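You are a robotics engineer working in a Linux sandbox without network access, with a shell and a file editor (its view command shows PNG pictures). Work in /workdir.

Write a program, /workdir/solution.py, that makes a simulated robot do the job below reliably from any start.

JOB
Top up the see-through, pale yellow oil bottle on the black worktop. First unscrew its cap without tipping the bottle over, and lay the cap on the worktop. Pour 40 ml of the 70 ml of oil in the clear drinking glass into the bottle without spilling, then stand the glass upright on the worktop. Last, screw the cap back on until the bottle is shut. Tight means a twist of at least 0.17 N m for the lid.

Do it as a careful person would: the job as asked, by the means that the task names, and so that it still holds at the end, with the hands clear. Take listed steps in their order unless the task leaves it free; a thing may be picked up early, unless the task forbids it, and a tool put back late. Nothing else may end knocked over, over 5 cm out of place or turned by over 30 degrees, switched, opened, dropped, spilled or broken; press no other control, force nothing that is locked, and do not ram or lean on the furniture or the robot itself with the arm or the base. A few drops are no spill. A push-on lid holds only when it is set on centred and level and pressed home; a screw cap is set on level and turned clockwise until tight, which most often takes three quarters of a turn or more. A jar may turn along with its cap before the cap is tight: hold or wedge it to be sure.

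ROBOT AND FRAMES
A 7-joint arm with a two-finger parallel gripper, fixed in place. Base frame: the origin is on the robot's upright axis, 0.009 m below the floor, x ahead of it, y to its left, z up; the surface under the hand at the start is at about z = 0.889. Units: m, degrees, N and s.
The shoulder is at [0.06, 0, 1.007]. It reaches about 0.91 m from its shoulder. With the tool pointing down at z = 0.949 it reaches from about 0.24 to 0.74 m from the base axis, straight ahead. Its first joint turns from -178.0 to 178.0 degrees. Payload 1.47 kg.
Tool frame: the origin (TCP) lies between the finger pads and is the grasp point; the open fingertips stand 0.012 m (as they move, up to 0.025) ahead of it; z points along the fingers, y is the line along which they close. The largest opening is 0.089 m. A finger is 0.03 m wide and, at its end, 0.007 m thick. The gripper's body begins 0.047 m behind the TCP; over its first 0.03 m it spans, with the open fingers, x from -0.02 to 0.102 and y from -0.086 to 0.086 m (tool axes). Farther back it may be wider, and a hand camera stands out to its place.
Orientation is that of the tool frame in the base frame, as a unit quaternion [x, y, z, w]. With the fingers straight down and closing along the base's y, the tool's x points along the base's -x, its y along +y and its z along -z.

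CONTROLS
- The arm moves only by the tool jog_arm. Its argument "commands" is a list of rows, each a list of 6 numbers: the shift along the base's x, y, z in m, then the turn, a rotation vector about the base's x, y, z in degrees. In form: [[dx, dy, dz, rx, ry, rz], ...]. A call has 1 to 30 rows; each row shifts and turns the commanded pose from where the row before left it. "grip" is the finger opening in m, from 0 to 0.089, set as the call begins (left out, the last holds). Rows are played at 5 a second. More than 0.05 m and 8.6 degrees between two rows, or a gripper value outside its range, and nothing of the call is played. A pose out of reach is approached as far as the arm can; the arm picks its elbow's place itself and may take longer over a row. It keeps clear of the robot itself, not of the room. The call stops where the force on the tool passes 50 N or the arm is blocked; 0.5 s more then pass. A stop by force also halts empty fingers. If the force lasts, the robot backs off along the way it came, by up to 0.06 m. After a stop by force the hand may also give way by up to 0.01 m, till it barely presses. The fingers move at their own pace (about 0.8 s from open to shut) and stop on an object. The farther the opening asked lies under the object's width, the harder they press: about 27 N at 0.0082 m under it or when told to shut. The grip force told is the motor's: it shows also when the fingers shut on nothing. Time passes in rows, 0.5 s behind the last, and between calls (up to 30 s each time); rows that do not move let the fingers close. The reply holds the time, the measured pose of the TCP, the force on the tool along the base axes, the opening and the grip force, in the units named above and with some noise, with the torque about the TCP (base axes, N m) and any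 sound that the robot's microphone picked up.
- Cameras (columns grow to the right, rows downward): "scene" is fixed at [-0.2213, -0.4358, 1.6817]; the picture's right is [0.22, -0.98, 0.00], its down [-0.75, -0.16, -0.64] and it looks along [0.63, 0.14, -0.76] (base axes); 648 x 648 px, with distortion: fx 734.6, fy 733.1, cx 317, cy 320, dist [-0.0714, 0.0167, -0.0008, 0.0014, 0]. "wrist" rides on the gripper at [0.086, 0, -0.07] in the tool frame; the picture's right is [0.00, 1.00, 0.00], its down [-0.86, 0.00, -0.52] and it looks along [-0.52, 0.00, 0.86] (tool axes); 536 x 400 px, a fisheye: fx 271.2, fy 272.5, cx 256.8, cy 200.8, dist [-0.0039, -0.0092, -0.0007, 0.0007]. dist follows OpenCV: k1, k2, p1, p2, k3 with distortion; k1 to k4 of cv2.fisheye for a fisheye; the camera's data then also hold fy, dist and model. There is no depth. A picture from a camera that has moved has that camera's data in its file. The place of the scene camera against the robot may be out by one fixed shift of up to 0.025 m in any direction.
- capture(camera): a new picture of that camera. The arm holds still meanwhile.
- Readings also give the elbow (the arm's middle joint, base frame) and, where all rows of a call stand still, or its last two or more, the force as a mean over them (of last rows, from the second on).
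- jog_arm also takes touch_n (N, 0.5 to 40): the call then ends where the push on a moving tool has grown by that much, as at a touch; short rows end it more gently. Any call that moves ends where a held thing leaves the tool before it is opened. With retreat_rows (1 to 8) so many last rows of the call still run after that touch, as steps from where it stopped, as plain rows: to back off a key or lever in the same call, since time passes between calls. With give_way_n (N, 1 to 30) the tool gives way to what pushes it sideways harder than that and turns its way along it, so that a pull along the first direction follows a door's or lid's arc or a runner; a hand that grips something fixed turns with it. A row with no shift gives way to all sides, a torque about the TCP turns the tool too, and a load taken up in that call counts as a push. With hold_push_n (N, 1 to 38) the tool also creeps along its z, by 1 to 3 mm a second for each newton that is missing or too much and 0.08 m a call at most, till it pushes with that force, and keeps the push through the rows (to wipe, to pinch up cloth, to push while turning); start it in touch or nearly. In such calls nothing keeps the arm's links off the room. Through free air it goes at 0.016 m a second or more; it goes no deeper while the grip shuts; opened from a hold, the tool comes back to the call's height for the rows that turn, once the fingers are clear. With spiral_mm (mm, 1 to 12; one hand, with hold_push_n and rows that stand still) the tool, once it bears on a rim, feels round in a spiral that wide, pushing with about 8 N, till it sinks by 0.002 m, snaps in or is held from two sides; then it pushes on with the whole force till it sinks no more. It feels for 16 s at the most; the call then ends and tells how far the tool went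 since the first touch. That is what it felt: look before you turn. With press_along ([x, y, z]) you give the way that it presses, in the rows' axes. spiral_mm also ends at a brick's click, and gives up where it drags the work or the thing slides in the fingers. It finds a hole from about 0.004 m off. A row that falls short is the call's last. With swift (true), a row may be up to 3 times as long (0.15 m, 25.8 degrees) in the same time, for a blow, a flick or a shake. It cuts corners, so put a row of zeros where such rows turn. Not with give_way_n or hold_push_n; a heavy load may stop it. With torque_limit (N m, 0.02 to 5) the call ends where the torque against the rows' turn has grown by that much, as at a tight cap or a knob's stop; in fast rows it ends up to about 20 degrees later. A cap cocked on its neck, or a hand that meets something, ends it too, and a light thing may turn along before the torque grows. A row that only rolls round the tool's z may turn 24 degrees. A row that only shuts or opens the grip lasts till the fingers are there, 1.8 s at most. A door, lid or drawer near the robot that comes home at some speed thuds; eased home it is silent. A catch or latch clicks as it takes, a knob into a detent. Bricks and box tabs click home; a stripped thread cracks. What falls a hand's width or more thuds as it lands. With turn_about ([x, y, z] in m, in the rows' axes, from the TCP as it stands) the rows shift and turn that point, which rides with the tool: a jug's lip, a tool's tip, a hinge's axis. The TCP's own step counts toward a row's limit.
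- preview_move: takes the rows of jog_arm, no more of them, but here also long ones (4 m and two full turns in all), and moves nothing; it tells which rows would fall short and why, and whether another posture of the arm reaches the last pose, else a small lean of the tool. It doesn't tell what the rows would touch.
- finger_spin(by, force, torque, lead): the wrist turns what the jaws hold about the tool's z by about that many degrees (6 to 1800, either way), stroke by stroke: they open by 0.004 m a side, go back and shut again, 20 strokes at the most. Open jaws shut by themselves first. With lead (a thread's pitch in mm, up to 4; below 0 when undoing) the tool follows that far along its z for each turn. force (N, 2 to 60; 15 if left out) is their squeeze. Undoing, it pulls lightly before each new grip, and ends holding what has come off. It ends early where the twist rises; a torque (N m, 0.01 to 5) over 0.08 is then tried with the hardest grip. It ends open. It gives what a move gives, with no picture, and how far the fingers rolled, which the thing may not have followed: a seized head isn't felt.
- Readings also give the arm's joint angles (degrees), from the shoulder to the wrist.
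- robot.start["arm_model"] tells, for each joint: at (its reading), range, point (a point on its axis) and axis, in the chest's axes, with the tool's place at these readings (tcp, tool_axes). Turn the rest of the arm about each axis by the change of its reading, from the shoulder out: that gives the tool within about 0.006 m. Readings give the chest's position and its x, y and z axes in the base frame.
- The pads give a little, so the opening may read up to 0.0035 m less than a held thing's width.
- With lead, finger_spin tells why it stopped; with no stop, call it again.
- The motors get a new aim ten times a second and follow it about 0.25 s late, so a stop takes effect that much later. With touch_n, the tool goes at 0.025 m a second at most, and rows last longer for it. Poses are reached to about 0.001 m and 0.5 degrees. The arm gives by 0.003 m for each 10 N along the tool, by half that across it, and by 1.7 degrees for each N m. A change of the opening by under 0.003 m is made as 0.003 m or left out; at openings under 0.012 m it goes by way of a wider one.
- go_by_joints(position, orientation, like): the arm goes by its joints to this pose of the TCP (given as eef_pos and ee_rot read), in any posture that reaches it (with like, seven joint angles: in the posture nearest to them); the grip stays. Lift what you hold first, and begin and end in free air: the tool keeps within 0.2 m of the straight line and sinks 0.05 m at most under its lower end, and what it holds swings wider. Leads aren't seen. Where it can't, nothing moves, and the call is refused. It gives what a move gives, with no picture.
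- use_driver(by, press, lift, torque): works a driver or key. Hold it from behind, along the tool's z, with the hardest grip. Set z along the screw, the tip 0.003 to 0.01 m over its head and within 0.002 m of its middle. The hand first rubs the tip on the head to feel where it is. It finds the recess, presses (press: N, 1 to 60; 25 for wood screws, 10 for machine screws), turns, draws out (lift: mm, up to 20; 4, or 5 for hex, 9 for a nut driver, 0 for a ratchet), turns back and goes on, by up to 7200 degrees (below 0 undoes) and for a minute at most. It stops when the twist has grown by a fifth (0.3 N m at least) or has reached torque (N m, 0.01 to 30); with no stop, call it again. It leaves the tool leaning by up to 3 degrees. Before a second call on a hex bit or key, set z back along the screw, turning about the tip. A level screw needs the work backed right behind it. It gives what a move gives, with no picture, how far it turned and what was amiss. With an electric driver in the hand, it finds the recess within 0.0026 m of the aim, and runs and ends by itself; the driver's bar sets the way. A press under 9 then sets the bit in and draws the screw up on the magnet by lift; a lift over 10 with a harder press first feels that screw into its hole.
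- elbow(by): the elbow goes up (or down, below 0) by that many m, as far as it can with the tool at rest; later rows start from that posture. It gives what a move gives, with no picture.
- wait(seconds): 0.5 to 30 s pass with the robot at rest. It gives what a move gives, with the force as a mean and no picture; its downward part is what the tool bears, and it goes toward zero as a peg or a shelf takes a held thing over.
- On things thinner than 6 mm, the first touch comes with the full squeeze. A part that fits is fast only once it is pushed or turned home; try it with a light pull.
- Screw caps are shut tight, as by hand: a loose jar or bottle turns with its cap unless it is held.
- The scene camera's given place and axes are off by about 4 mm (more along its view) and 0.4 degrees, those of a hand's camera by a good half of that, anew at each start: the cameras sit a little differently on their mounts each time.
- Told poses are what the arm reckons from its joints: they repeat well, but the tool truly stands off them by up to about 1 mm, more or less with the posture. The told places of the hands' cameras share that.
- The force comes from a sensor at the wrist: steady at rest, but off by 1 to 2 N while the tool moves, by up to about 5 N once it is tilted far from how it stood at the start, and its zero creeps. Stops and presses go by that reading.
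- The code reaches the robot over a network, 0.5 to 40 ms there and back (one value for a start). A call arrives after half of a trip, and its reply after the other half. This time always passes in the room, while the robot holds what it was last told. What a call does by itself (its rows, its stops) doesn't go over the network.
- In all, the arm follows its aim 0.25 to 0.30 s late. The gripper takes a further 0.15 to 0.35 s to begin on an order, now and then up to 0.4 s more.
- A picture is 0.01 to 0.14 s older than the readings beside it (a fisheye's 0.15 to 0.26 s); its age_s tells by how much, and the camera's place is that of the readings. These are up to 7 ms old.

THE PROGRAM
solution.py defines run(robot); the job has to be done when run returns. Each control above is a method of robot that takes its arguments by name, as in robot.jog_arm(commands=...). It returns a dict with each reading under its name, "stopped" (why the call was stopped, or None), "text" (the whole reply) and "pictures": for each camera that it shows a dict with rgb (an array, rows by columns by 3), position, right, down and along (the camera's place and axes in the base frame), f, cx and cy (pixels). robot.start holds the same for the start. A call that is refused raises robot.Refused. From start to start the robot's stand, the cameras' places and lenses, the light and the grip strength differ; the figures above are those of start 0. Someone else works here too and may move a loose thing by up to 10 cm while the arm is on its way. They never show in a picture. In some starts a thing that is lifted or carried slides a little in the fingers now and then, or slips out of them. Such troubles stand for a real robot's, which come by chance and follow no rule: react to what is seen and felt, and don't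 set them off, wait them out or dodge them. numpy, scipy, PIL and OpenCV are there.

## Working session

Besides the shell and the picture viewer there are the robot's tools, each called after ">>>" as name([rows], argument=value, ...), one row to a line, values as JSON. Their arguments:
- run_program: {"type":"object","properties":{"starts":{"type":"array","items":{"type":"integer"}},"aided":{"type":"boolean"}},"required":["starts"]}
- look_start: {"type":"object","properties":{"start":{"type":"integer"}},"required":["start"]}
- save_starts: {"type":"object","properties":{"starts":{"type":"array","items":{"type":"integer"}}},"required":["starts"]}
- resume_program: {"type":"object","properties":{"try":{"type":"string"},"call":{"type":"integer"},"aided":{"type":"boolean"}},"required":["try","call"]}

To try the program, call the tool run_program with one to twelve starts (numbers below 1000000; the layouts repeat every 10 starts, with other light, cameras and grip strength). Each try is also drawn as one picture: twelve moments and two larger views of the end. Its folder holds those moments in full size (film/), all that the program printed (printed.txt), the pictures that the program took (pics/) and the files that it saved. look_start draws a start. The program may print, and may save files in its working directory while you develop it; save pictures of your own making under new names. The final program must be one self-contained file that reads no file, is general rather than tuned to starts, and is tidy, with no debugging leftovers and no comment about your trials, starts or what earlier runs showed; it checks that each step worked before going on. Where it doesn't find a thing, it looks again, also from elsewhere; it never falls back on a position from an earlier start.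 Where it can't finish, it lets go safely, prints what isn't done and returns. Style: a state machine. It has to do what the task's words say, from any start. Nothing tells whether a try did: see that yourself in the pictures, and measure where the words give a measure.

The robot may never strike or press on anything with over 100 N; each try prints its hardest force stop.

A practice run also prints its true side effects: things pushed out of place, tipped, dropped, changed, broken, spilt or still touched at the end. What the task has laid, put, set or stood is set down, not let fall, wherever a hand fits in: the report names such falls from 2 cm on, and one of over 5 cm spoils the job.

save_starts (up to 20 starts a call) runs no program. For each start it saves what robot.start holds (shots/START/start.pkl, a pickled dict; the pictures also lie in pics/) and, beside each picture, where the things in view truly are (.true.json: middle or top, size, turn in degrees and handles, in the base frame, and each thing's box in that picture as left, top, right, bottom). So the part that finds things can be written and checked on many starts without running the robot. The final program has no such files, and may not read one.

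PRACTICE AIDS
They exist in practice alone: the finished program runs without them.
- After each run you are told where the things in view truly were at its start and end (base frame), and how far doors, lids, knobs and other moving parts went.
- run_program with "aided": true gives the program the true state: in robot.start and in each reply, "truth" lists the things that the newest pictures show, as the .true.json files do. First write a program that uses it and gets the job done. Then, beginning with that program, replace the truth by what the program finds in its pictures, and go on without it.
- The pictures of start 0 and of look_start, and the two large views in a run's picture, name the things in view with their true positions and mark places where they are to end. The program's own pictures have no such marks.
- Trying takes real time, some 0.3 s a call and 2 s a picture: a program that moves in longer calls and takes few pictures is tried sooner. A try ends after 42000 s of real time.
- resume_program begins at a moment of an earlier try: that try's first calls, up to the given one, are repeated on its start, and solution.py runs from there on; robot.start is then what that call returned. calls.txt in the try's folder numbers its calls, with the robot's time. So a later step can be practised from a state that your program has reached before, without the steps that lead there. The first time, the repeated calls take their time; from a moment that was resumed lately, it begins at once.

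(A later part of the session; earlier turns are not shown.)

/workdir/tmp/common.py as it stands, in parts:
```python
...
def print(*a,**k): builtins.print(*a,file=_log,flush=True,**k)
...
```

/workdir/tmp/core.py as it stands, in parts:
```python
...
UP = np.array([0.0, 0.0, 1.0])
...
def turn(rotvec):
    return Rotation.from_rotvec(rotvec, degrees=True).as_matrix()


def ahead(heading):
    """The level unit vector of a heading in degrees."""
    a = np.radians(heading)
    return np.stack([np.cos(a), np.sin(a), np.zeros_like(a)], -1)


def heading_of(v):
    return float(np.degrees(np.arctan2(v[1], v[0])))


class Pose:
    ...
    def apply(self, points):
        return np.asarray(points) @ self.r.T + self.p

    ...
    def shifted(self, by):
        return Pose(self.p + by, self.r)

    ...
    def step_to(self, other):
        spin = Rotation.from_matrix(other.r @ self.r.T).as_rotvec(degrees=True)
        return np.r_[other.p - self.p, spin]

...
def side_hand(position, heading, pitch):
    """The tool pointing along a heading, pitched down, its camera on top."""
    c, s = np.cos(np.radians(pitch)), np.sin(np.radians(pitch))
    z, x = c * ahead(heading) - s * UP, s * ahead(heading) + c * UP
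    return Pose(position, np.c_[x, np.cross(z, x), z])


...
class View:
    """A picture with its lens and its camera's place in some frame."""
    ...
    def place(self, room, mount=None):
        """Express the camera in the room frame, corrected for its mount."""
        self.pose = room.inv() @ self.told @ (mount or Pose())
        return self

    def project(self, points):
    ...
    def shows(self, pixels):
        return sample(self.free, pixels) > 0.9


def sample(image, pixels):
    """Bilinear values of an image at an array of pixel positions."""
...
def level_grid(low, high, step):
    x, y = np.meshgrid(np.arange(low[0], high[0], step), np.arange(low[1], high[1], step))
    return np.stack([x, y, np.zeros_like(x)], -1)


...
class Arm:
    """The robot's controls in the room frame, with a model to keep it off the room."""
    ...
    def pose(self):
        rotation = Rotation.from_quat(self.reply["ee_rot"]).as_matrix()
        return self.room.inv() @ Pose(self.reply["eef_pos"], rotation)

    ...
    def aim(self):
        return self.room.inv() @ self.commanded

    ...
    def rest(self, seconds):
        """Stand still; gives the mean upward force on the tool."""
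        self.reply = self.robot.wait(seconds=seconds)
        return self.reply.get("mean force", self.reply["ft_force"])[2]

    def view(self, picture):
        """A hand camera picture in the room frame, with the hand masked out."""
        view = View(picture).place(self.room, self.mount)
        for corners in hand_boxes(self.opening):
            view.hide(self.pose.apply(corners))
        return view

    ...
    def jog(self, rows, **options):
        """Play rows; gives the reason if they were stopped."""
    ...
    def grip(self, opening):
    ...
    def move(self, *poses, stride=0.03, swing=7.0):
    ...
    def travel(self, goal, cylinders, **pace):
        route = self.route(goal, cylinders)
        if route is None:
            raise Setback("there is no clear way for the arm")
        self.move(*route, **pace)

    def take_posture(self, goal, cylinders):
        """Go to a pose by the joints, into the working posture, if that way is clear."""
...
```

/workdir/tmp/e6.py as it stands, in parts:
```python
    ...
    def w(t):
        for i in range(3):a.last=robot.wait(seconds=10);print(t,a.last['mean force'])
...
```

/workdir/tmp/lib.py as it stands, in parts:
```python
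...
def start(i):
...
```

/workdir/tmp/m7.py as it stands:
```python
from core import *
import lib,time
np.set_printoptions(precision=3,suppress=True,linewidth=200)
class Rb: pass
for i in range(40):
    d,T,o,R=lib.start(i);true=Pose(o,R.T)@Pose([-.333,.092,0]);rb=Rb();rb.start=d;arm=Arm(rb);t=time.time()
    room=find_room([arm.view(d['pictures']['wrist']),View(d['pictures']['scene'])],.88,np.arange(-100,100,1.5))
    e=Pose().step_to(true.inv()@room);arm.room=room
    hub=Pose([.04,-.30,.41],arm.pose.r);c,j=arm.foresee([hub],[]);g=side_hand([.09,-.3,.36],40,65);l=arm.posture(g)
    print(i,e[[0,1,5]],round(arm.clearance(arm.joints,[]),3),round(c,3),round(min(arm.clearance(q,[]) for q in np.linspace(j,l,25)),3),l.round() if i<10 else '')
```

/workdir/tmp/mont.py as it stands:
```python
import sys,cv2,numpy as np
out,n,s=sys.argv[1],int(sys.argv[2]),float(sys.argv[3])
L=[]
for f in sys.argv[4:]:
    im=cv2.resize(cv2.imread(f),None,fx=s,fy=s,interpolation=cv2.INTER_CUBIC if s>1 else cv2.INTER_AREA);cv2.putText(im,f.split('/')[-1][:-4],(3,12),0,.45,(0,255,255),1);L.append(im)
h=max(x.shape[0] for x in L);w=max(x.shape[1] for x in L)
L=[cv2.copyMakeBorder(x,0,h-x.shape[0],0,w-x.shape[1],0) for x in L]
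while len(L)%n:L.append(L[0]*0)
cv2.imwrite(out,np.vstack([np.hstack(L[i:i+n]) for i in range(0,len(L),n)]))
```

```bash
cd /workdir && ls runs; ls runs/011_start1 runs/011_start1/pics | head -100; python3 -c "
import pickle
d=pickle.load(open('shots/1/start.pkl','rb'))
for k,v in d.items():
    if k!='pictures': print(k,repr(v)[:900])
print({k:(v if k!='rgb' else v.shape) for k,v in d['pictures']['wrist'].items()})
"; cat shots/1/pics/000_wrist.true.json | head -c 2500
```

```text
002_start6
004_start1
005_start1
006_start0
006_start1
006_start2
006_start8
007_start1
008_start1
008_start3
009_start1
010_start1
011_start1
runs/011_start1:
calls.txt
film
film.png
log.txt
pics
printed.txt
solution.py

runs/011_start1/pics:
080_wrist.json
080_wrist.png
090_wrist.json
090_wrist.png
092_wrist.json
092_wrist.png
094_wrist.json
094_wrist.png
096_wrist.json
096_wrist.png
099_wrist.json
099_wrist.png
101_wrist.json
101_wrist.png
103_wrist.json
103_wrist.png
140_wrist.json
140_wrist.png
143_wrist.json
143_wrist.png
145_wrist.json
145_wrist.png
147_wrist.json
147_wrist.png
150_wrist.json
150_wrist.png
152_wrist.json
152_wrist.png
154_wrist.json
154_wrist.png
156_wrist.json
156_wrist.png
158_wrist.json
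158_wrist.png
160_wrist.json
160_wrist.png
162_wrist.json
162_wrist.png
165_wrist.json
165_wrist.png
167_wrist.json
167_wrist.png
169_wrist.json
169_wrist.png
171_wrist.json
171_wrist.png
173_wrist.json
173_wrist.png
175_wrist.json
175_wrist.png
176_scene.json
176_scene.png
178_wrist.json
178_wrist.png
217_wrist.json
217_wrist.png
219_wrist.json
219_wrist.png
221_wrist.json
221_wrist.png
223_scene.json
223_scene.png
stopped None
text 'clock: 0.0\neef_pos: [0.3195, -0.0287, 1.2979]\nee_rot: [0.0, 1.0, -0.001, 0.0]\nft_force: [0.0, 0.0, 0.0]\nmoment: [0.0, 0.0, 0.0]\nopening: 0.0888\ngrip_force: 0.1\njoint angles: [-104.2, -43.4, 32.9, 76.5, 33.1, 136.9, 126.5]\nelbow: [0.1291, 0.1571, 1.25]\nchest position: [-0.0001, 0.0002, 1.007]\nchest axes: [[1.0, 0.0001, 0.0], [-0.0001, 1.0, 0.0], [0.0, 0.0, 1.0]]'
clock 0.0
eef_pos [0.3195, -0.0287, 1.2979]
ee_rot [0.0, 1.0, -0.001, 0.0]
ft_force [0.0, 0.0, 0.0]
moment [0.0, 0.0, 0.0]
opening 0.0888
grip_force 0.1
joint angles [-104.2, -43.4, 32.9, 76.5, 33.1, 136.9, 126.5]
elbow [0.1291, 0.1571, 1.25]
chest position [-0.0001, 0.0002, 1.007]
chest axes [[1.0, 0.0001, 0.0], [-0.0001, 1.0, 0.0], [0.0, 0.0, 1.0]]
arm_model {'at': [-104.15, -43.36, 32.94, 76.46, 33.08, 136.89, 126.5], 'range': [[-175.0, 175.0], [-116.0, 118.0], [-175.0, 175.0], [-3.0, 181.0], [-175.0, 175.0], [-95.0, 178.0], [-175.0, 175.0]], 'point': [[0.06, 0.0, 0.0], [0.06, 0.0, 0.0], [0.1092, 0.1951, 0.213], [0.129, 0.157, 0.2433], [0.2742, 0.0325, 0.5378], [0.2742, 0.0325, 0.5378], [0.3194, -0.0287, 0.4408]], 'axis': [[0.0, 0.0, 1.0], [0.9696, -0.2445, 0.0], [0.1679, 0.6658, 0.727], [0.9104, 0.1781, -0.3734], [0.4069, -0.5486, 0.7304], [0.8036, 0.5952, -0.0007], [-0.0002, -0.0009, -1.0]], 'slides': [False, False, False, False, False, False, False], 'tcp': [0.3194,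 -0.0288, 0.291], 'tool_axes': [[-1.0, -0.0005, 0.0002], [-0.0005, 1.0, -0.0009], [-0.0002, -0.0009, -1.0]]}
{'position': array([ 0.2329, -0.0279,  1.3678]), 'right': array([-0.0012,  1.    , -0.002 ]), 'down': array([0.856, 0.002, 0.517]), 'along': array([ 0.517 , -0.0011, -0.8559]), 'f': 271.2, 'cx': 256.8, 'cy': 200.8, 'fy': 272.5, 'dist': array([-0.0039, -0.0092, -0.0007,  0.0007]), 'model': 'fisheye', 'age_s': 0.243, 'rgb': (400, 536, 3)}
{"time_s": 0.0, "things": [{"name": "olive oil bottle", "centre": [0.627, 0.128, 0.979], "size": [0.099, 0.099, 0.218], "yaw": -3.0, "tilt": 0, "foot_top_z": [0.87, 1.088], "box": [303, 217, 363, 306]}, {"name": "table glass", "centre": [0.455, -0.088, 0.915], "size": [0.06, 0.057, 0.09], "yaw": -3.0, "tilt": 0, "foot_top_z": [0.87, 0.96], "box": [208, 156, 242, 203]}, {"name": "end worktop", "top": [0.518, -0.09, 0.87], "size": [0.24, 0.38], "yaw": -93.0}, {"name": "souvenir magnet", "centre": [0.275, 0.348, 1.267], "size": [0.101, 0.091, 0.004], "yaw": -93.0, "tilt": 90, "foot_top_z": [1.221, 1.312]}, {"name": "lid", "centre": [0.627, 0.128, 1.084], "size": [0.034, 0.034, 0.016], "yaw": -3.0, "tilt": 0, "foot_top_z": [1.076, 1.092], "box": [335, 296, 357, 316]}, {"name": "calendar magnet", "centre": [0.275, 0.355, 1.173], "size": [0.102, 0.085, 0.004], "yaw": -93.0, "tilt": 90, "foot_top_z": [1.13, 1.215], "box": [516, 130, 556, 159]}, {"name": "wooden lid", "centre": [0.448, 0.157, 0.959], "size": [0.104, 0.104, 0.028], "yaw": -3.0, "tilt": 0, "foot_top_z": [0.945, 0.973], "box": [333, 153, 388, 209]}]}
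```

View /workdir/start0/pics/000_scene.png

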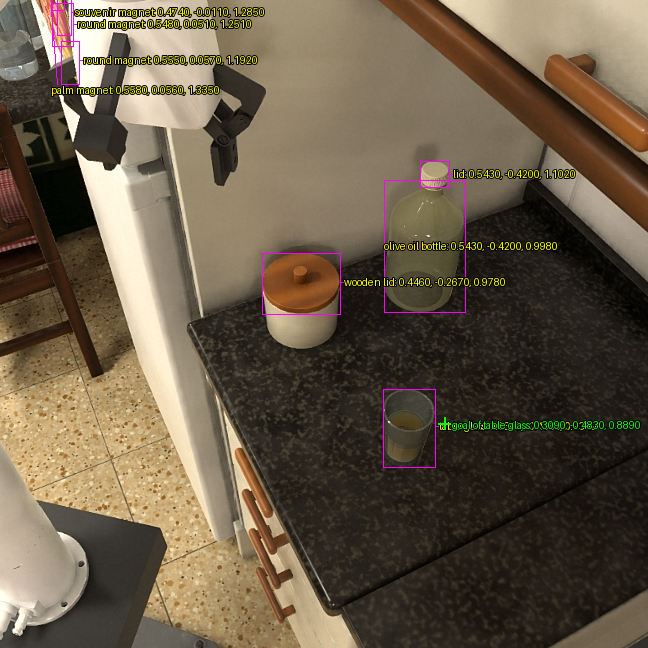

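View /workdir/tmp/a.png

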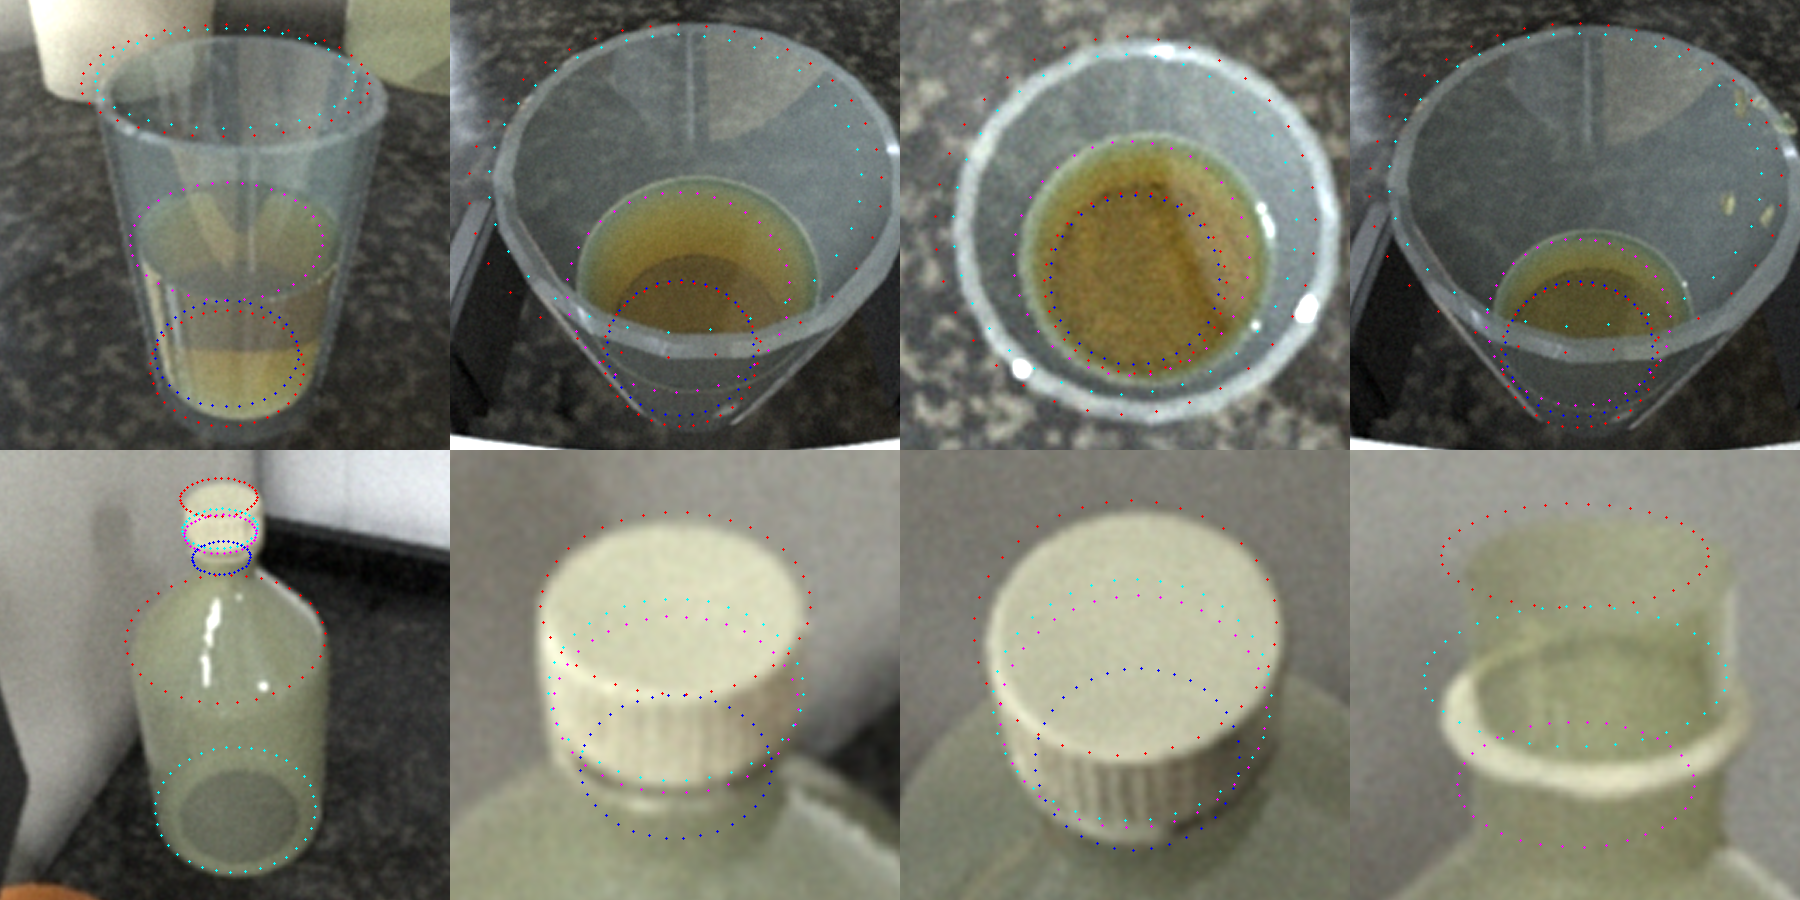

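```bash
cd /workdir && cat src/*.py > tmp/core.py && cd tmp && cat > m8.py <<'E'
from core import *
import lib,time,sys
np.set_printoptions(precision=3,suppress=True,linewidth=200)
class Rb: pass
L=[]
for i in range(10):
    d,T,o,R=lib.start(i);true=Pose(o,R.T)@Pose([-.333,.092,0]);rb=Rb();rb.start=d;arm=Arm(rb)
    g=level_grid((-.2,-.7),(.7,.3),.004)
    row=[]
    for v in [arm.view(d['pictures']['wrist']),View(d['pictures']['scene'])]:
        v.place(true);px=v.project(g);row.append(np.clip(1.5*sample(v.rgb,px)*v.shows(px)[...,None],0,255)[::-1])
    L.append(np.vstack(row))
cv2.imwrite('a.png',np.vstack([np.hstack(L[:5]),np.hstack(L[5:])])[...,::-1])
E
python3 m8.py
```

```text
[ WARN:0@0.608] global loadsave.cpp:1063 imwrite_ Unsupported depth image for selected encoder is fallbacked to CV_8U.
```

View /workdir/tmp/a.png

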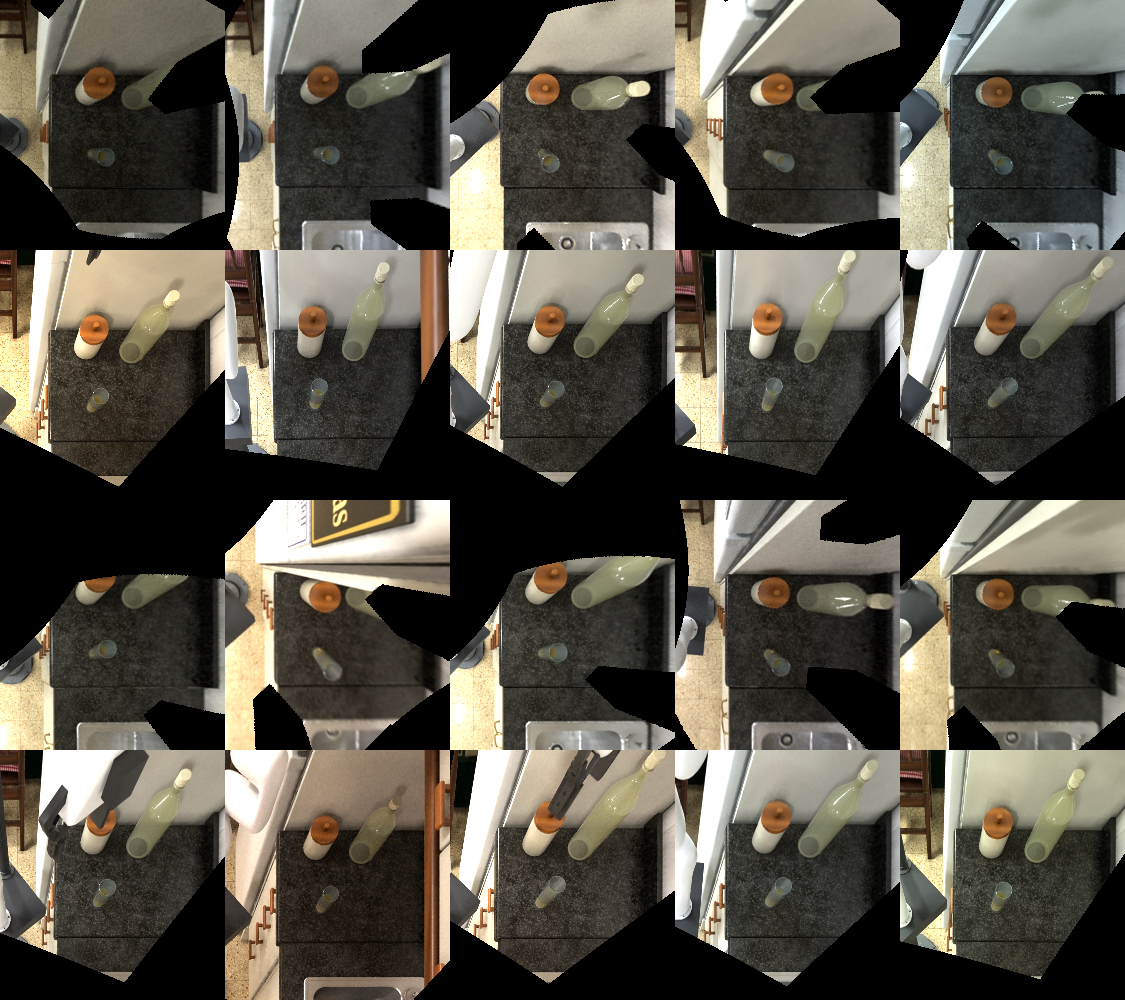

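```bash
cd /workdir && cat > src/20_room.py <<'E'
def darkness(views, floor):
    """From 1 where the views show dark stone at these places to -1 where they are bright."""
    dark, weight = 0.0, 0.3
    for view in views:
        pixels = view.project(floor)
        grey = cv2.GaussianBlur(view.shade.mean(2), (0, 0), 1.5)
        values, seen = sample(grey, pixels), view.shows(pixels)
        limit = np.percentile(values[seen], 12) + 0.45
        share = seen * (1.0 if view.fisheye else 0.4)
        dark, weight = dark + share * np.tanh((limit - values) / 0.2), weight + share
    return (dark / weight).astype(np.float32)


def find_room(views, height):
    """The dark worktop's corner between the bright floor and the fridge's side."""
    step, depth, width, band = 0.005, 100, 86, 8
    front = np.zeros((width + band, band + depth), np.float32)
    side = np.zeros_like(front)
    front[:width - 30, band:] += 1 / (depth * (width - 30))
    front[:width, band:2 * band] += 1 / (band * width)
    front[:width, :band] -= 1 / (band * width)
    side[width - band:width, band:] += 1 / (band * depth)
    side[width:, band:] -= 3 / (band * depth)

    floor = level_grid((-1.2, -1.2), (1.2, 1.2), step) + height * UP
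    dark = darkness([view.place(Pose()) for view in views], floor)
    grid = level_grid((0.05, -0.6), (1.1, 0.7), step)
    best, room = 1.2, None
    for heading in np.arange(-100, 100, 1.0):
        turned = grid @ turn(heading * UP).T
        plan = sample(dark, (turned[..., :2] + 1.2) / step)
        fit = (cv2.matchTemplate(plan, front, cv2.TM_CCORR)
               + cv2.matchTemplate(np.maximum(plan, 0), side, cv2.TM_CCORR))
        _, score, _, (col, row) = cv2.minMaxLoc(fit)
        if score > best:
            corner = turned[row + width - 1:row + width + 1, col + band - 1:col + band + 1]
            best, room = score, Pose(corner.mean((0, 1)) + height * UP, turn(heading * UP))
    return room


E
cat src/*.py > tmp/core.py; cd tmp; sed -i 's/,.88,np.arange(-100,100,1.5))/,.88)/' m7.py; time python3 m7.py | awk '{printf "%s | ", $0; if (NR%2==0) print ""}'
```

```text
0 [ 0.007  0.01  -0.747] 0.147 0.121 0.059 [-83. -20.   4.  97.  24.  92. -64.] | 1 [ 0.001 -0.001  0.113] 0.042 0.043 0.045 [-36. -33.   3. 107.  25.  96. -65.] | 
2 [ 0.011  0.021 -1.279] 0.106 0.109 0.084 [ 31. -35.   7. 110.  22.  88. -45.] | 3 [ 0.015  0.02  -2.396] 0.088 0.103 0.057 [-66. -23.   5. 101.  23.  88. -55.] | 
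4 [-0.001  0.001  0.472] 0.064 0.081 0.084 [ 12. -33.   4. 108.  25.  94. -60.] | 5 [-0.005 -0.019  2.837] 0.203 0.126 0.084 [ 29. -31.   5. 107.  24.  92. -57.] | 
6 [ 0.001 -0.013  0.806] -0.054 -0.035 0.084 [ 30. -25.   6. 102.  22.  87. -51.] | 7 [-0.01  -0.006  0.837] 0.179 0.136 0.084 [ 18. -33.   4. 107.  24.  93. -60.] | 
8 [ 0.001  0.005 -0.131] 0.0 0.02 0.084 [-30. -40.   2. 111.  26. 100. -66.] | 9 [ 0.008  0.007 -0.279] 0.021 0.04 0.084 [ 20. -32.   4. 107.  24.  92. -58.] | 
10 [ 0.012  0.01  -0.747] 0.189 0.12 0.056  | 11 [ 0.006  0.019 -0.887] 0.178 0.129 0.057  | 
12 [ 0.001  0.007 -0.483] 0.089 0.107 0.084  | 13 [-0.002 -0.007 -0.396] 0.191 0.129 0.057  | 
14 [0.004 0.016 0.472] 0.19 0.136 0.084  | 15 [ 0.007  0.016 -0.163] 0.138 0.129 0.084  | 
16 [0.001 0.007 0.806] 0.187 0.131 0.084  | 17 [ 0.014  0.019 -1.163] 0.096 0.113 0.084  | 
18 [ 0.011  0.02  -0.131] 0.088 0.106 0.084  | 19 [ 0.013  0.016 -1.279] 0.167 0.136 0.084  | 
20 [0.003 0.011 0.253] 0.109 0.122 0.084  | 21 [0.001 0.004 0.113] 0.143 0.129 0.057  | 
22 [0.001 0.002 0.503] 0.143 0.128 0.084  | 23 [ 0.019  0.001 -1.396] 0.224 0.128 0.056  | 
24 [-0.     0.011  1.472] 0.199 0.137 0.084  | 25 [ 0.007  0.006 -0.163] 0.039 0.058 0.084  | 
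26 [-0.004 -0.002  1.806] 0.247 0.13 0.084  | 27 [ 0.004  0.004 -0.163] 0.156 0.137 0.084  | 
28 [ 0.01   0.011 -1.131] 0.049 0.032 0.032  | 29 [-0.001  0.007  0.721] 0.049 0.067 0.084  | 
30 [0.008 0.011 0.253] 0.134 0.134 0.084  | 31 [ 0.01   0.009 -0.887] -0.018 -0.009 0.084  | 
32 [ 0.011  0.021 -1.279] 0.158 0.136 0.084  | 33 [ 0.009  0.016 -1.396] 0.243 0.128 0.056  | 
34 [ 0.009  0.006 -0.646] 0.072 0.09 0.084  | 35 [ 0.012  0.001 -1.163] 0.153 0.131 0.084  | 
36 [ 0.011  0.015 -1.194] 0.083 0.09 0.084  | 37 [ 0.004  0.009 -0.163] 0.037 0.054 0.084  | 
38 [ 0.02   0.005 -1.108] 0.073 0.085 0.084  | 39 [ 0.017  0.016 -2.279] 0.197 0.137 0.084  | 
real	0m18.543s
user	0m18.189s
sys	0m0.629s
```

```bash
cd /workdir && python3 tmp/mont.py tmp/a.png 3 1.0 shots/{0,1,2,3,4,6}/pics/000_wrist.png runs/004_start1/pics/{012,017,022}_wrist.png; python3 - <<'E'
import pickle,numpy as np
from scipy.spatial.transform import Rotation as R
for i in range(0,40,3):
    d=pickle.load(open(f'/workdir/shots/{i}/start.pkl','rb'));w=d['pictures']['wrist'];r=R.from_quat(d['ee_rot']).inv()
    print(i,r.apply(w['position']-d['eef_pos']).round(4),r.apply(w['along']).round(4),w['f'],w['cx'],w['cy'],w['dist'],d['opening'])
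E
```

```text
0 [ 0.0865  0.0005 -0.0699] [-5.168e-01 -7.000e-04  8.561e-01] 271.2 256.8 200.8 [-0.0039 -0.0092 -0.0007  0.0007] 0.0888
3 [ 0.0866  0.0008 -0.0699] [-0.516  -0.0009  0.8566] 271.2 256.8 200.8 [-0.0039 -0.0092 -0.0007  0.0007] 0.0887
6 [ 0.0867  0.0008 -0.0702] [-5.156e-01 -7.000e-04  8.568e-01] 271.2 256.8 200.8 [-0.0039 -0.0092 -0.0007  0.0007] 0.0888
9 [ 0.0867  0.0007 -0.0697] [-5.163e-01 -2.000e-04  8.565e-01] 271.2 256.8 200.8 [-0.0039 -0.0092 -0.0007  0.0007] 0.0887
12 [ 0.0868  0.0009 -0.0697] [-0.5172 -0.0019  0.8558] 271.2 256.8 200.8 [-0.0039 -0.0092 -0.0007  0.0007] 0.0887
15 [ 0.0865  0.0007 -0.0699] [-5.171e-01 -2.000e-04  8.559e-01] 271.2 256.8 200.8 [-0.0039 -0.0092 -0.0007  0.0007] 0.0888
18 [ 0.0866  0.001  -0.07  ] [-5.182e-01 -5.000e-04  8.552e-01] 271.2 256.8 200.8 [-0.0039 -0.0092 -0.0007  0.0007] 0.0888
21 [ 0.0865  0.001  -0.07  ] [-5.160e-01  1.000e-04  8.565e-01] 271.2 256.8 200.8 [-0.0039 -0.0092 -0.0007  0.0007] 0.0887
24 [ 0.0864  0.0008 -0.0703] [-5.171e-01 -5.000e-04  8.559e-01] 271.2 256.8 200.8 [-0.0039 -0.0092 -0.0007  0.0007] 0.0889
27 [ 0.0866  0.0006 -0.0698] [-0.5168 -0.0009  0.8561] 271.2 256.8 200.8 [-0.0039 -0.0092 -0.0007  0.0007] 0.0889
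30 [ 0.0867  0.0005 -0.0699] [-0.5154  0.0012  0.857 ] 271.2 256.8 200.8 [-0.0039 -0.0092 -0.0007  0.0007] 0.0889
33 [ 0.0869  0.001  -0.0695] [-0.518   0.0014  0.8553] 271.2 256.8 200.8 [-0.0039 -0.0092 -0.0007  0.0007] 0.0887
36 [ 0.0867  0.0007 -0.0698] [-5.168e-01 -6.000e-04  8.561e-01] 271.2 256.8 200.8 [-0.0039 -0.0092 -0.0007  0.0007] 0.0887
39 [ 0.0865  0.0006 -0.0701] [-5.174e-01  7.000e-04  8.557e-01] 271.2 256.8 200.8 [-0.0039 -0.0092 -0.0007  0.0007] 0.0888
```

View /workdir/tmp/a.png

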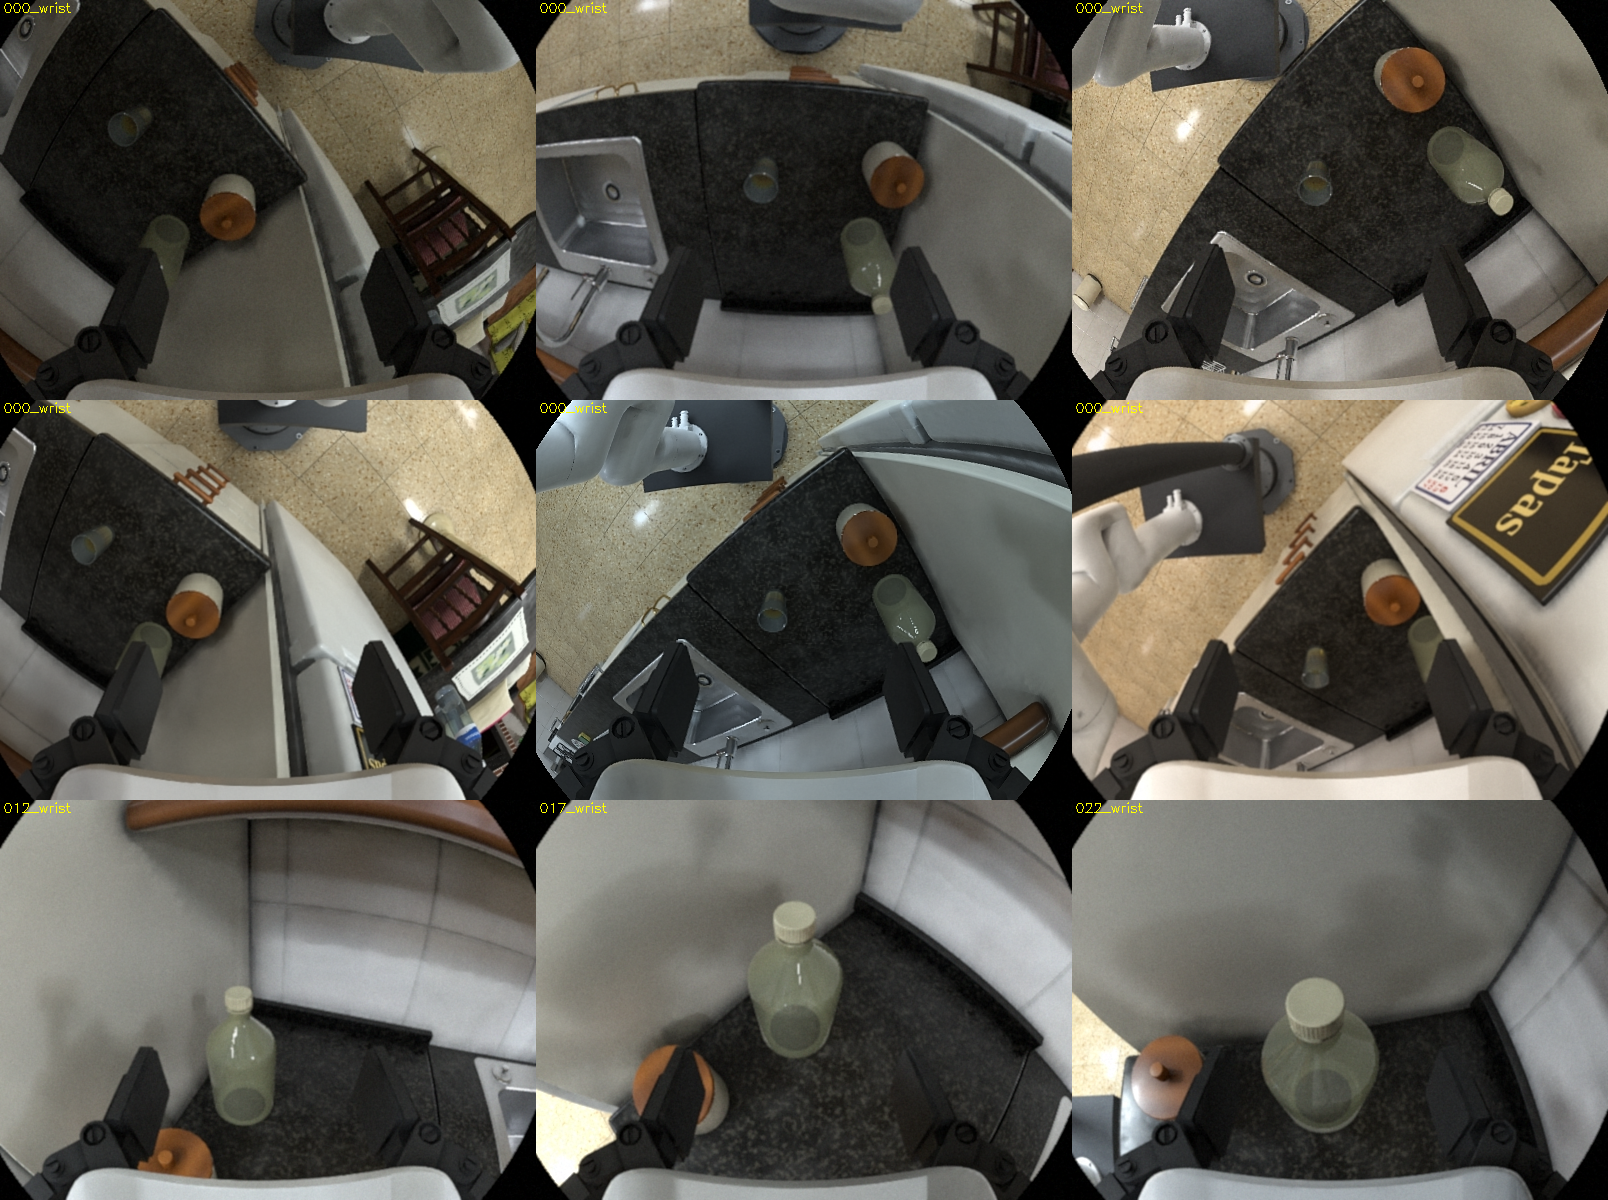

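```bash
cd /workdir && mkdir -p dbg && cat > dbg/harness.py <<'E'


# ---- debug harness (not part of the final program) ----
import builtins, pickle, time, traceback
np.set_printoptions(precision=4, suppress=True, linewidth=220)
_log = open("log.txt", "w")
def print(*a, **k): builtins.print(*a, file=_log, flush=True, **k)
class Spy:
    def __init__(s, robot):
        s.r = robot; s.start = robot.start; s.Refused = robot.Refused; s.n = 0; s.rec = []; s.tag = ''
        s.keep('start', {}, robot.start); s.true = None
        if 'truth' in robot.start:
            T = {t['name']: t for t in robot.start['truth']}
            if 'olive oil bottle' in T and 'table glass' in T:
                b = T['olive oil bottle']; o = np.array(b['centre']); o[2] = b['foot_top_z'][0]
                g = np.array(T['table glass']['centre']) - o
                s.true = Pose(o, turn((heading_of(g) - heading_of([-.1605, -.2247])) * UP)) @ Pose([-.333, .092, 0])
    def keep(s, name, k, r):
        d = {a: b for a, b in r.items() if a != 'pictures'}; d.update(call=name, args=k, n=s.n, tag=s.tag); s.rec.append(d); s.last = r
    def __getattr__(s, name):
        def f(**k):
            r = getattr(s.r, name)(**k); s.n += 1; s.keep(name, k, r)
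            if r.get('stopped') and not any(x in k for x in ('touch_n', 'torque_limit', 'spiral_mm')): print('   !! call', s.n, name, 'stopped:', r['stopped'])
            if r.get('sound'): print('   !! call', s.n, 'sound', r['sound'])
            return r
        return f
    def save(s): pickle.dump(s.rec, open('rec.pkl', 'wb'))
_run = run
def run(robot):
    global SPY
    SPY = Spy(robot); t = time.process_time()
    try: _run(SPY)
    except Exception: print(traceback.format_exc()); builtins.print('EXCEPTION')
    finally: SPY.save(); print('calls', SPY.n, 'clock', SPY.last.get('clock'), 'cpu', round(time.process_time() - t))
E
cat > dbg/x1.py <<'E'
def run(robot):
    arm = Arm(robot); arm.room = robot.true
    def look(tag): robot.tag = tag; arm.look(); print(tag, robot.n, arm.joints, arm.pose.step_to(arm.aim))
    arm.move(Pose([.04, -.30, .41], arm.pose.r)); look('s')
    print(arm.take_posture(side_hand([.09, -.3, .36], 40, 65), [])); look('s')
    for p, h, q in [((.13, -.33, .29), 100, 55), ((.20, -.34, .28), 70, 30), ((.12, -.26, .28), 25, 35), ((.15,-.22,.28), -20, 70)]:
        arm.travel(side_hand(p, h, q), []); look('s')
    B = np.array([.333, -.092, .222]); G = np.array([.1725, -.3167, .042]); cyl = [(*B[:2], .05, .16), (*B[:2], .02, .222), (*G[:2], .03, .09), (.153, -.074, .052, .103)]
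    for h, q, back in [(40, 25, .12), (40, 15, .05), (90, 15, .05)]:
        arm.travel(side_hand(B - back * ahead(h), h, q), cyl); look('b')
    for h, q, back, up in [(80, 30, .06, .09), (80, 15, .09, 0)]:
        arm.travel(side_hand(G - back * ahead(h) + up * UP, h, q), cyl); look('g')
    arm.move(side_hand(G - .04 * ahead(80), 80, 15)); look('g')
    arm.move(side_hand(G, 80, 15)); look('g')
    arm.grip(0); look('held')
    arm.move(side_hand(G + .01 * UP, 80, 15)); look('held')
    arm.move(side_hand(G + .001 * UP, 80, 15))
    print('weigh', [arm.rest(3) for _ in range(4)]); arm.grip(.089); print([arm.rest(3) for _ in range(4)])
    arm.move(side_hand(G - .09 * ahead(80), 80, 15))
    arm.travel(side_hand([.33, -.23, .05], 70, 30), cyl); arm.grip(.033); look('low')
    print(arm.jog([[0, 0, -.002, 0, 0, 0]] * 20, touch_n=3), arm.pose.p, arm.rest(1), arm.opening); arm.move(arm.aim.shifted(.03 * UP)); print(arm.rest(1))
E
cat > build.sh <<'E'
#!/bin/bash
# build.sh final | build.sh [extra.py ...]   (debug build keeps the lines marked #D)
cd /workdir
if [ "$1" = final ]; then cat src/*.py | grep -v '#D$' > solution.py
else cat src/*.py "$@" dbg/harness.py > solution.py; fi
cat src/*.py | grep -v '#D$' > tmp/core.py
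python3 -m py_compile solution.py && wc -l solution.py
E
chmod +x build.sh; ./build.sh dbg/x1.py
```

```text
577 solution.py
```

>>> run_program(starts=[0,1,2,3,4,5,6,7], aided=true)

```text
start 0: the program ran to its end; ended at 35 s after 30 calls; force stops 0; side effects: none; picture: runs/012_start0/film.png
truly, at the start (base frame, m): olive oil bottle middle [0.543, -0.42, 0.998], turned -51.0 degrees; table glass middle [0.268, -0.436, 0.934], turned -51.0 degrees; end worktop top [0.309, -0.483, 0.889], turned -141.0 degrees; souvenir magnet middle [0.474, -0.011, 1.285], turned -141.0 degrees; round magnet middle [0.548, 0.051, 1.251], turned -141.0 degrees; wooden lid middle [0.446, -0.267, 0.978], turned -51.0 degrees; palm magnet middle [0.558, 0.056, 1.335], turned -141.0 degrees; lid middle [0.543, -0.42, 1.102], turned -51.0 degrees; round magnet middle [0.555, 0.057, 1.192], turned -141.0 degrees
truly, at the end (base frame, m): olive oil bottle middle [0.543, -0.42, 0.998], turned -51.0 degrees; table glass middle [0.268, -0.436, 0.934], turned -51.0 degrees; end worktop top [0.309, -0.483, 0.889], turned -141.0 degrees; wooden lid middle [0.446, -0.267, 0.978], turned -51.0 degrees; salt crock middle [0.446, -0.267, 0.926], turned -51.0 degrees; lid middle [0.543, -0.42, 1.102], turned -51.0 degrees; kitchen upper drawer middle [0.381, -0.43, 0.651], slid to 0.0 (shut 0.0, open 0.405)
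truly, parts that move: kitchen top drawer slides from 0 (shut) to 405 (open) mm: 0 at the start, 0 to 0 on the way, 0 at the end; kitchen upper drawer slides from 0 (shut) to 405 (open) mm: 0 at the start, 0 to 0 on the way, 0 at the end
EXCEPTION

start 1: the program ran to its end; ended at 37 s after 30 calls; force stops 0; side effects: none; picture: runs/012_start1/film.png
truly, at the start (base frame, m): olive oil bottle middle [0.627, 0.128, 0.979], turned -3.0 degrees; table glass middle [0.455, -0.088, 0.915], turned -3.0 degrees; end worktop top [0.518, -0.09, 0.87], turned -93.0 degrees; souvenir magnet middle [0.275, 0.348, 1.267], turned -93.0 degrees; lid middle [0.627, 0.128, 1.084], turned -3.0 degrees; calendar magnet middle [0.275, 0.355, 1.173], turned -93.0 degrees; wooden lid middle [0.448, 0.157, 0.959], turned -3.0 degrees
truly, at the end (base frame, m): olive oil bottle middle [0.627, 0.128, 0.979], turned -3.0 degrees; table glass middle [0.455, -0.088, 0.915], turned -3.0 degrees; end worktop top [0.518, -0.09, 0.87], turned -93.0 degrees; wooden lid middle [0.448, 0.157, 0.959], turned -3.0 degrees; salt crock middle [0.448, 0.157, 0.908], turned -3.0 degrees; lid middle [0.627, 0.128, 1.084], turned -3.0 degrees
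EXCEPTION

start 2: the program ran to its end; ended at 34 s after 30 calls; force stops 0; side effects: none; picture: runs/012_start2/film.png
truly, at the start (base frame, m): olive oil bottle middle [0.287, 0.586, 0.988], turned 46.0 degrees; table glass middle [0.339, 0.315, 0.924], turned 46.0 degrees; end worktop top [0.381, 0.362, 0.879], turned -44.0 degrees; souvenir magnet middle [-0.109, 0.462, 1.276], turned -44.0 degrees; lid middle [0.287, 0.586, 1.093], turned 46.0 degrees; calendar magnet middle [-0.114, 0.467, 1.182], turned -44.0 degrees; wooden lid middle [0.148, 0.469, 0.968], turned 46.0 degrees; salt crock middle [0.148, 0.469, 0.917], turned 46.0 degrees; round magnet middle [-0.187, 0.534, 1.183], turned -44.0 degrees
truly, at the end (base frame, m): olive oil bottle middle [0.287, 0.586, 0.988], turned 46.0 degrees; table glass middle [0.339, 0.315, 0.924], turned 46.0 degrees; end worktop top [0.381, 0.362, 0.879], turned -44.0 degrees; kitchen top drawer middle [0.322, 0.43, 0.768], slid to 0.0 (shut 0.0, open 0.405); wooden lid middle [0.148, 0.469, 0.968], turned 46.0 degrees; salt crock middle [0.148, 0.469, 0.917], turned 46.0 degrees; lid middle [0.287, 0.586, 1.093], turned 46.0 degrees; kitchen upper drawer middle [0.318, 0.426, 0.642], slid to 0.0 (shut 0.0, open 0.405)
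truly, parts that move: kitchen top drawer slides from 0 (shut) to 405 (open) mm: 0 at the start, 0 to 0 on the way, 0 at the end; kitchen upper drawer slides from 0 (shut) to 405 (open) mm: 0 at the start, 0 to 0 on the way, 0 at the end
EXCEPTION

start 3: the program ran to its end; ended at 35 s after 30 calls; force stops 0; side effects: none; picture: runs/012_start3/film.png
truly, at the start (base frame, m): olive oil bottle middle [0.641, -0.301, 0.999], turned -42.0 degrees; table glass middle [0.372, -0.363, 0.935], turned -42.0 degrees; end worktop top [0.42, -0.403, 0.89], turned -132.0 degrees; souvenir magnet middle [0.504, 0.09, 1.286], turned -132.0 degrees; calendar magnet middle [0.509, 0.096, 1.192], turned -132.0 degrees; round magnet middle [0.567, 0.164, 1.253], turned -132.0 degrees; palm magnet middle [0.575, 0.171, 1.337], turned -132.0 degrees; round magnet middle [0.573, 0.171, 1.193], turned -132.0 degrees; wooden lid middle [0.519, -0.166, 0.979], turned -42.0 degrees
truly, at the end (base frame, m): olive oil bottle middle [0.641, -0.301, 0.999], turned -42.0 degrees; table glass middle [0.372, -0.363, 0.935], turned -42.0 degrees; end worktop top [0.42, -0.403, 0.89], turned -132.0 degrees; wooden lid middle [0.519, -0.166, 0.979], turned -42.0 degrees; salt crock middle [0.519, -0.166, 0.927], turned -42.0 degrees; lid middle [0.641, -0.301, 1.103], turned -42.0 degrees; kitchen upper drawer middle [0.482, -0.338, 0.652], slid to 0.0 (shut 0.0, open 0.405)
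truly, parts that move: kitchen top drawer slides from 0 (shut) to 405 (open) mm: 0 at the start, 0 to 0 on the way, 0 at the end; kitchen upper drawer slides from 0 (shut) to 405 (open) mm: 0 at the start, 0 to 0 on the way, 0 at the end
EXCEPTION

start 4: the program ran to its end; ended at 35 s after 30 calls; force stops 0; side effects: none; picture: runs/012_start4/film.png
truly, at the start (base frame, m): olive oil bottle middle [0.393, 0.501, 0.984], turned 39.0 degrees; table glass middle [0.408, 0.225, 0.92], turned 39.0 degrees; end worktop top [0.456, 0.266, 0.875], turned -51.0 degrees; souvenir magnet middle [-0.016, 0.432, 1.272], turned -51.0 degrees; calendar magnet middle [-0.02, 0.438, 1.178], turned -51.0 degrees; palm magnet middle [-0.083, 0.516, 1.322], turned -51.0 degrees; round magnet middle [-0.084, 0.513, 1.179], turned -51.0 degrees; lid middle [0.393, 0.501, 1.089], turned 39.0 degrees; wooden lid middle [0.24, 0.404, 0.964], turned 39.0 degrees
truly, at the end (base frame, m): olive oil bottle middle [0.393, 0.501, 0.984], turned 39.0 degrees; table glass middle [0.408, 0.225, 0.92], turned 39.0 degrees; end worktop top [0.456, 0.266, 0.875], turned -51.0 degrees; kitchen top drawer middle [0.407, 0.342, 0.764], slid to 0.0 (shut 0.0, open 0.405); wooden lid middle [0.24, 0.404, 0.964], turned 39.0 degrees; salt crock middle [0.24, 0.404, 0.913], turned 39.0 degrees; lid middle [0.393, 0.501, 1.089], turned 39.0 degrees; kitchen upper drawer middle [0.403, 0.339, 0.638], slid to 0.0 (shut 0.0, open 0.405)
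truly, parts that move: kitchen top drawer slides from 0 (shut) to 405 (open) mm: 0 at the start, 0 to 0 on the way, 0 at the end; kitchen upper drawer slides from 0 (shut) to 405 (open) mm: 0 at the start, 0 to 0 on the way, 0 at the end
EXCEPTION

start 5: the program ran to its end; ended at 35 s after 30 calls; force stops 0; side effects: none; picture: runs/012_start5/film.png
truly, at the start (base frame, m): olive oil bottle middle [0.249, 0.594, 0.98], turned 51.0 degrees; table glass middle [0.324, 0.328, 0.916], turned 51.0 degrees; end worktop top [0.362, 0.378, 0.871], turned -39.0 degrees
truly, at the end (base frame, m): olive oil bottle middle [0.249, 0.594, 0.98], turned 51.0 degrees; table glass middle [0.324, 0.328, 0.916], turned 51.0 degrees; end worktop top [0.362, 0.378, 0.871], turned -39.0 degrees; kitchen top drawer middle [0.297, 0.442, 0.76], slid to 0.0 (shut 0.0, open 0.405); wooden lid middle [0.12, 0.466, 0.96], turned 51.0 degrees; salt crock middle [0.12, 0.466, 0.909], turned 51.0 degrees; lid middle [0.249, 0.594, 1.085], turned 51.0 degrees; kitchen upper drawer middle [0.294, 0.437, 0.634], slid to 0.0 (shut 0.0, open 0.405)
truly, parts that move: kitchen top drawer slides from 0 (shut) to 405 (open) mm: 0 at the start, 0 to 0 on the way, 0 at the end; kitchen upper drawer slides from 0 (shut) to 405 (open) mm: 0 at the start, 0 to 0 on the way, 0 at the end
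EXCEPTION

start 6: the program ran to its end; ended at 34 s after 30 calls; force stops 0; side effects: none; picture: runs/012_start6/film.png
truly, at the start (base frame, m): olive oil bottle middle [0.303, 0.629, 0.999], turned 48.0 degrees; table glass middle [0.364, 0.36, 0.935], turned 48.0 degrees; end worktop top [0.405, 0.409, 0.89], turned -42.0 degrees; souvenir magnet middle [-0.088, 0.493, 1.286], turned -42.0 degrees; calendar magnet middle [-0.094, 0.498, 1.192], turned -42.0 degrees; village magnet middle [-0.107, 0.509, 1.447], turned -42.0 degrees; round magnet middle [-0.162, 0.556, 1.253], turned -42.0 degrees; palm magnet middle [-0.169, 0.564, 1.337], turned -42.0 degrees; round magnet middle [-0.169, 0.562, 1.193], turned -42.0 degrees; village magnet middle [-0.106, 0.509, 1.539], turned -42.0 degrees; round magnet middle [-0.208, 0.597, 1.244], turned -42.0 degrees; flower magnet middle [-0.186, 0.58, 1.489], turned -42.0 degrees; round magnet middle [-0.096, 0.497, 1.612], turned -42.0 degrees; round magnet middle [-0.147, 0.543, 1.585], turned -42.0 degrees; flower magnet middle [-0.261, 0.646, 1.328], turned -42.0 degrees; freezer door middle [-0.241, 0.669, 1.397], turned to -0.0 degrees (shut 0.0, open 110.0)
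truly, at the end (base frame, m): olive oil bottle middle [0.303, 0.629, 0.999], turned 48.0 degrees; table glass middle [0.364, 0.36, 0.935], turned 48.0 degrees; end worktop top [0.405, 0.409, 0.89], turned -42.0 degrees; kitchen top drawer middle [0.343, 0.475, 0.779], slid to 0.0 (shut 0.0, open 0.405); wooden lid middle [0.168, 0.508, 0.979], turned 48.0 degrees; salt crock middle [0.168, 0.508, 0.927], turned 48.0 degrees; lid middle [0.303, 0.629, 1.103], turned 48.0 degrees; kitchen upper drawer middle [0.34, 0.471, 0.652], slid to 0.0 (shut 0.0, open 0.405)
truly, parts that move: freezer door turns from 0 (shut) to 110 (open) degrees: -0 at the start, -0 to -0 on the way, -0 at the end; kitchen top drawer slides from 0 (shut) to 405 (open) mm: 0 at the start, 0 to 0 on the way, 0 at the end; kitchen upper drawer slides from 0 (shut) to 405 (open) mm: 0 at the start, 0 to 0 on the way, 0 at the end
EXCEPTION

start 7: the program ran to its end; ended at 32 s after 30 calls; force stops 0; side effects: none; picture: runs/012_start7/film.png
truly, at the start (base frame, m): olive oil bottle middle [0.345, 0.545, 0.981], turned 44.0 degrees; table glass middle [0.387, 0.272, 0.917], turned 44.0 degrees; end worktop top [0.431, 0.317, 0.872], turned -46.0 degrees; wooden lid middle [0.202, 0.434, 0.961], turned 44.0 degrees
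truly, at the end (base frame, m): olive oil bottle middle [0.345, 0.545, 0.981], turned 44.0 degrees; table glass middle [0.387, 0.272, 0.917], turned 44.0 degrees; end worktop top [0.431, 0.317, 0.872], turned -46.0 degrees; kitchen top drawer middle [0.374, 0.388, 0.761], slid to 0.0 (shut 0.0, open 0.405); wooden lid middle [0.202, 0.434, 0.961], turned 44.0 degrees; salt crock middle [0.202, 0.434, 0.909], turned 44.0 degrees; lid middle [0.345, 0.545, 1.085], turned 44.0 degrees; kitchen upper drawer middle [0.37, 0.384, 0.634], slid to 0.0 (shut 0.0, open 0.405)
truly, parts that move: kitchen top drawer slides from 0 (shut) to 405 (open) mm: 0 at the start, 0 to 0 on the way, 0 at the end; kitchen upper drawer slides from 0 (shut) to 405 (open) mm: 0 at the start, 0 to 0 on the way, 0 at the end
EXCEPTION
```

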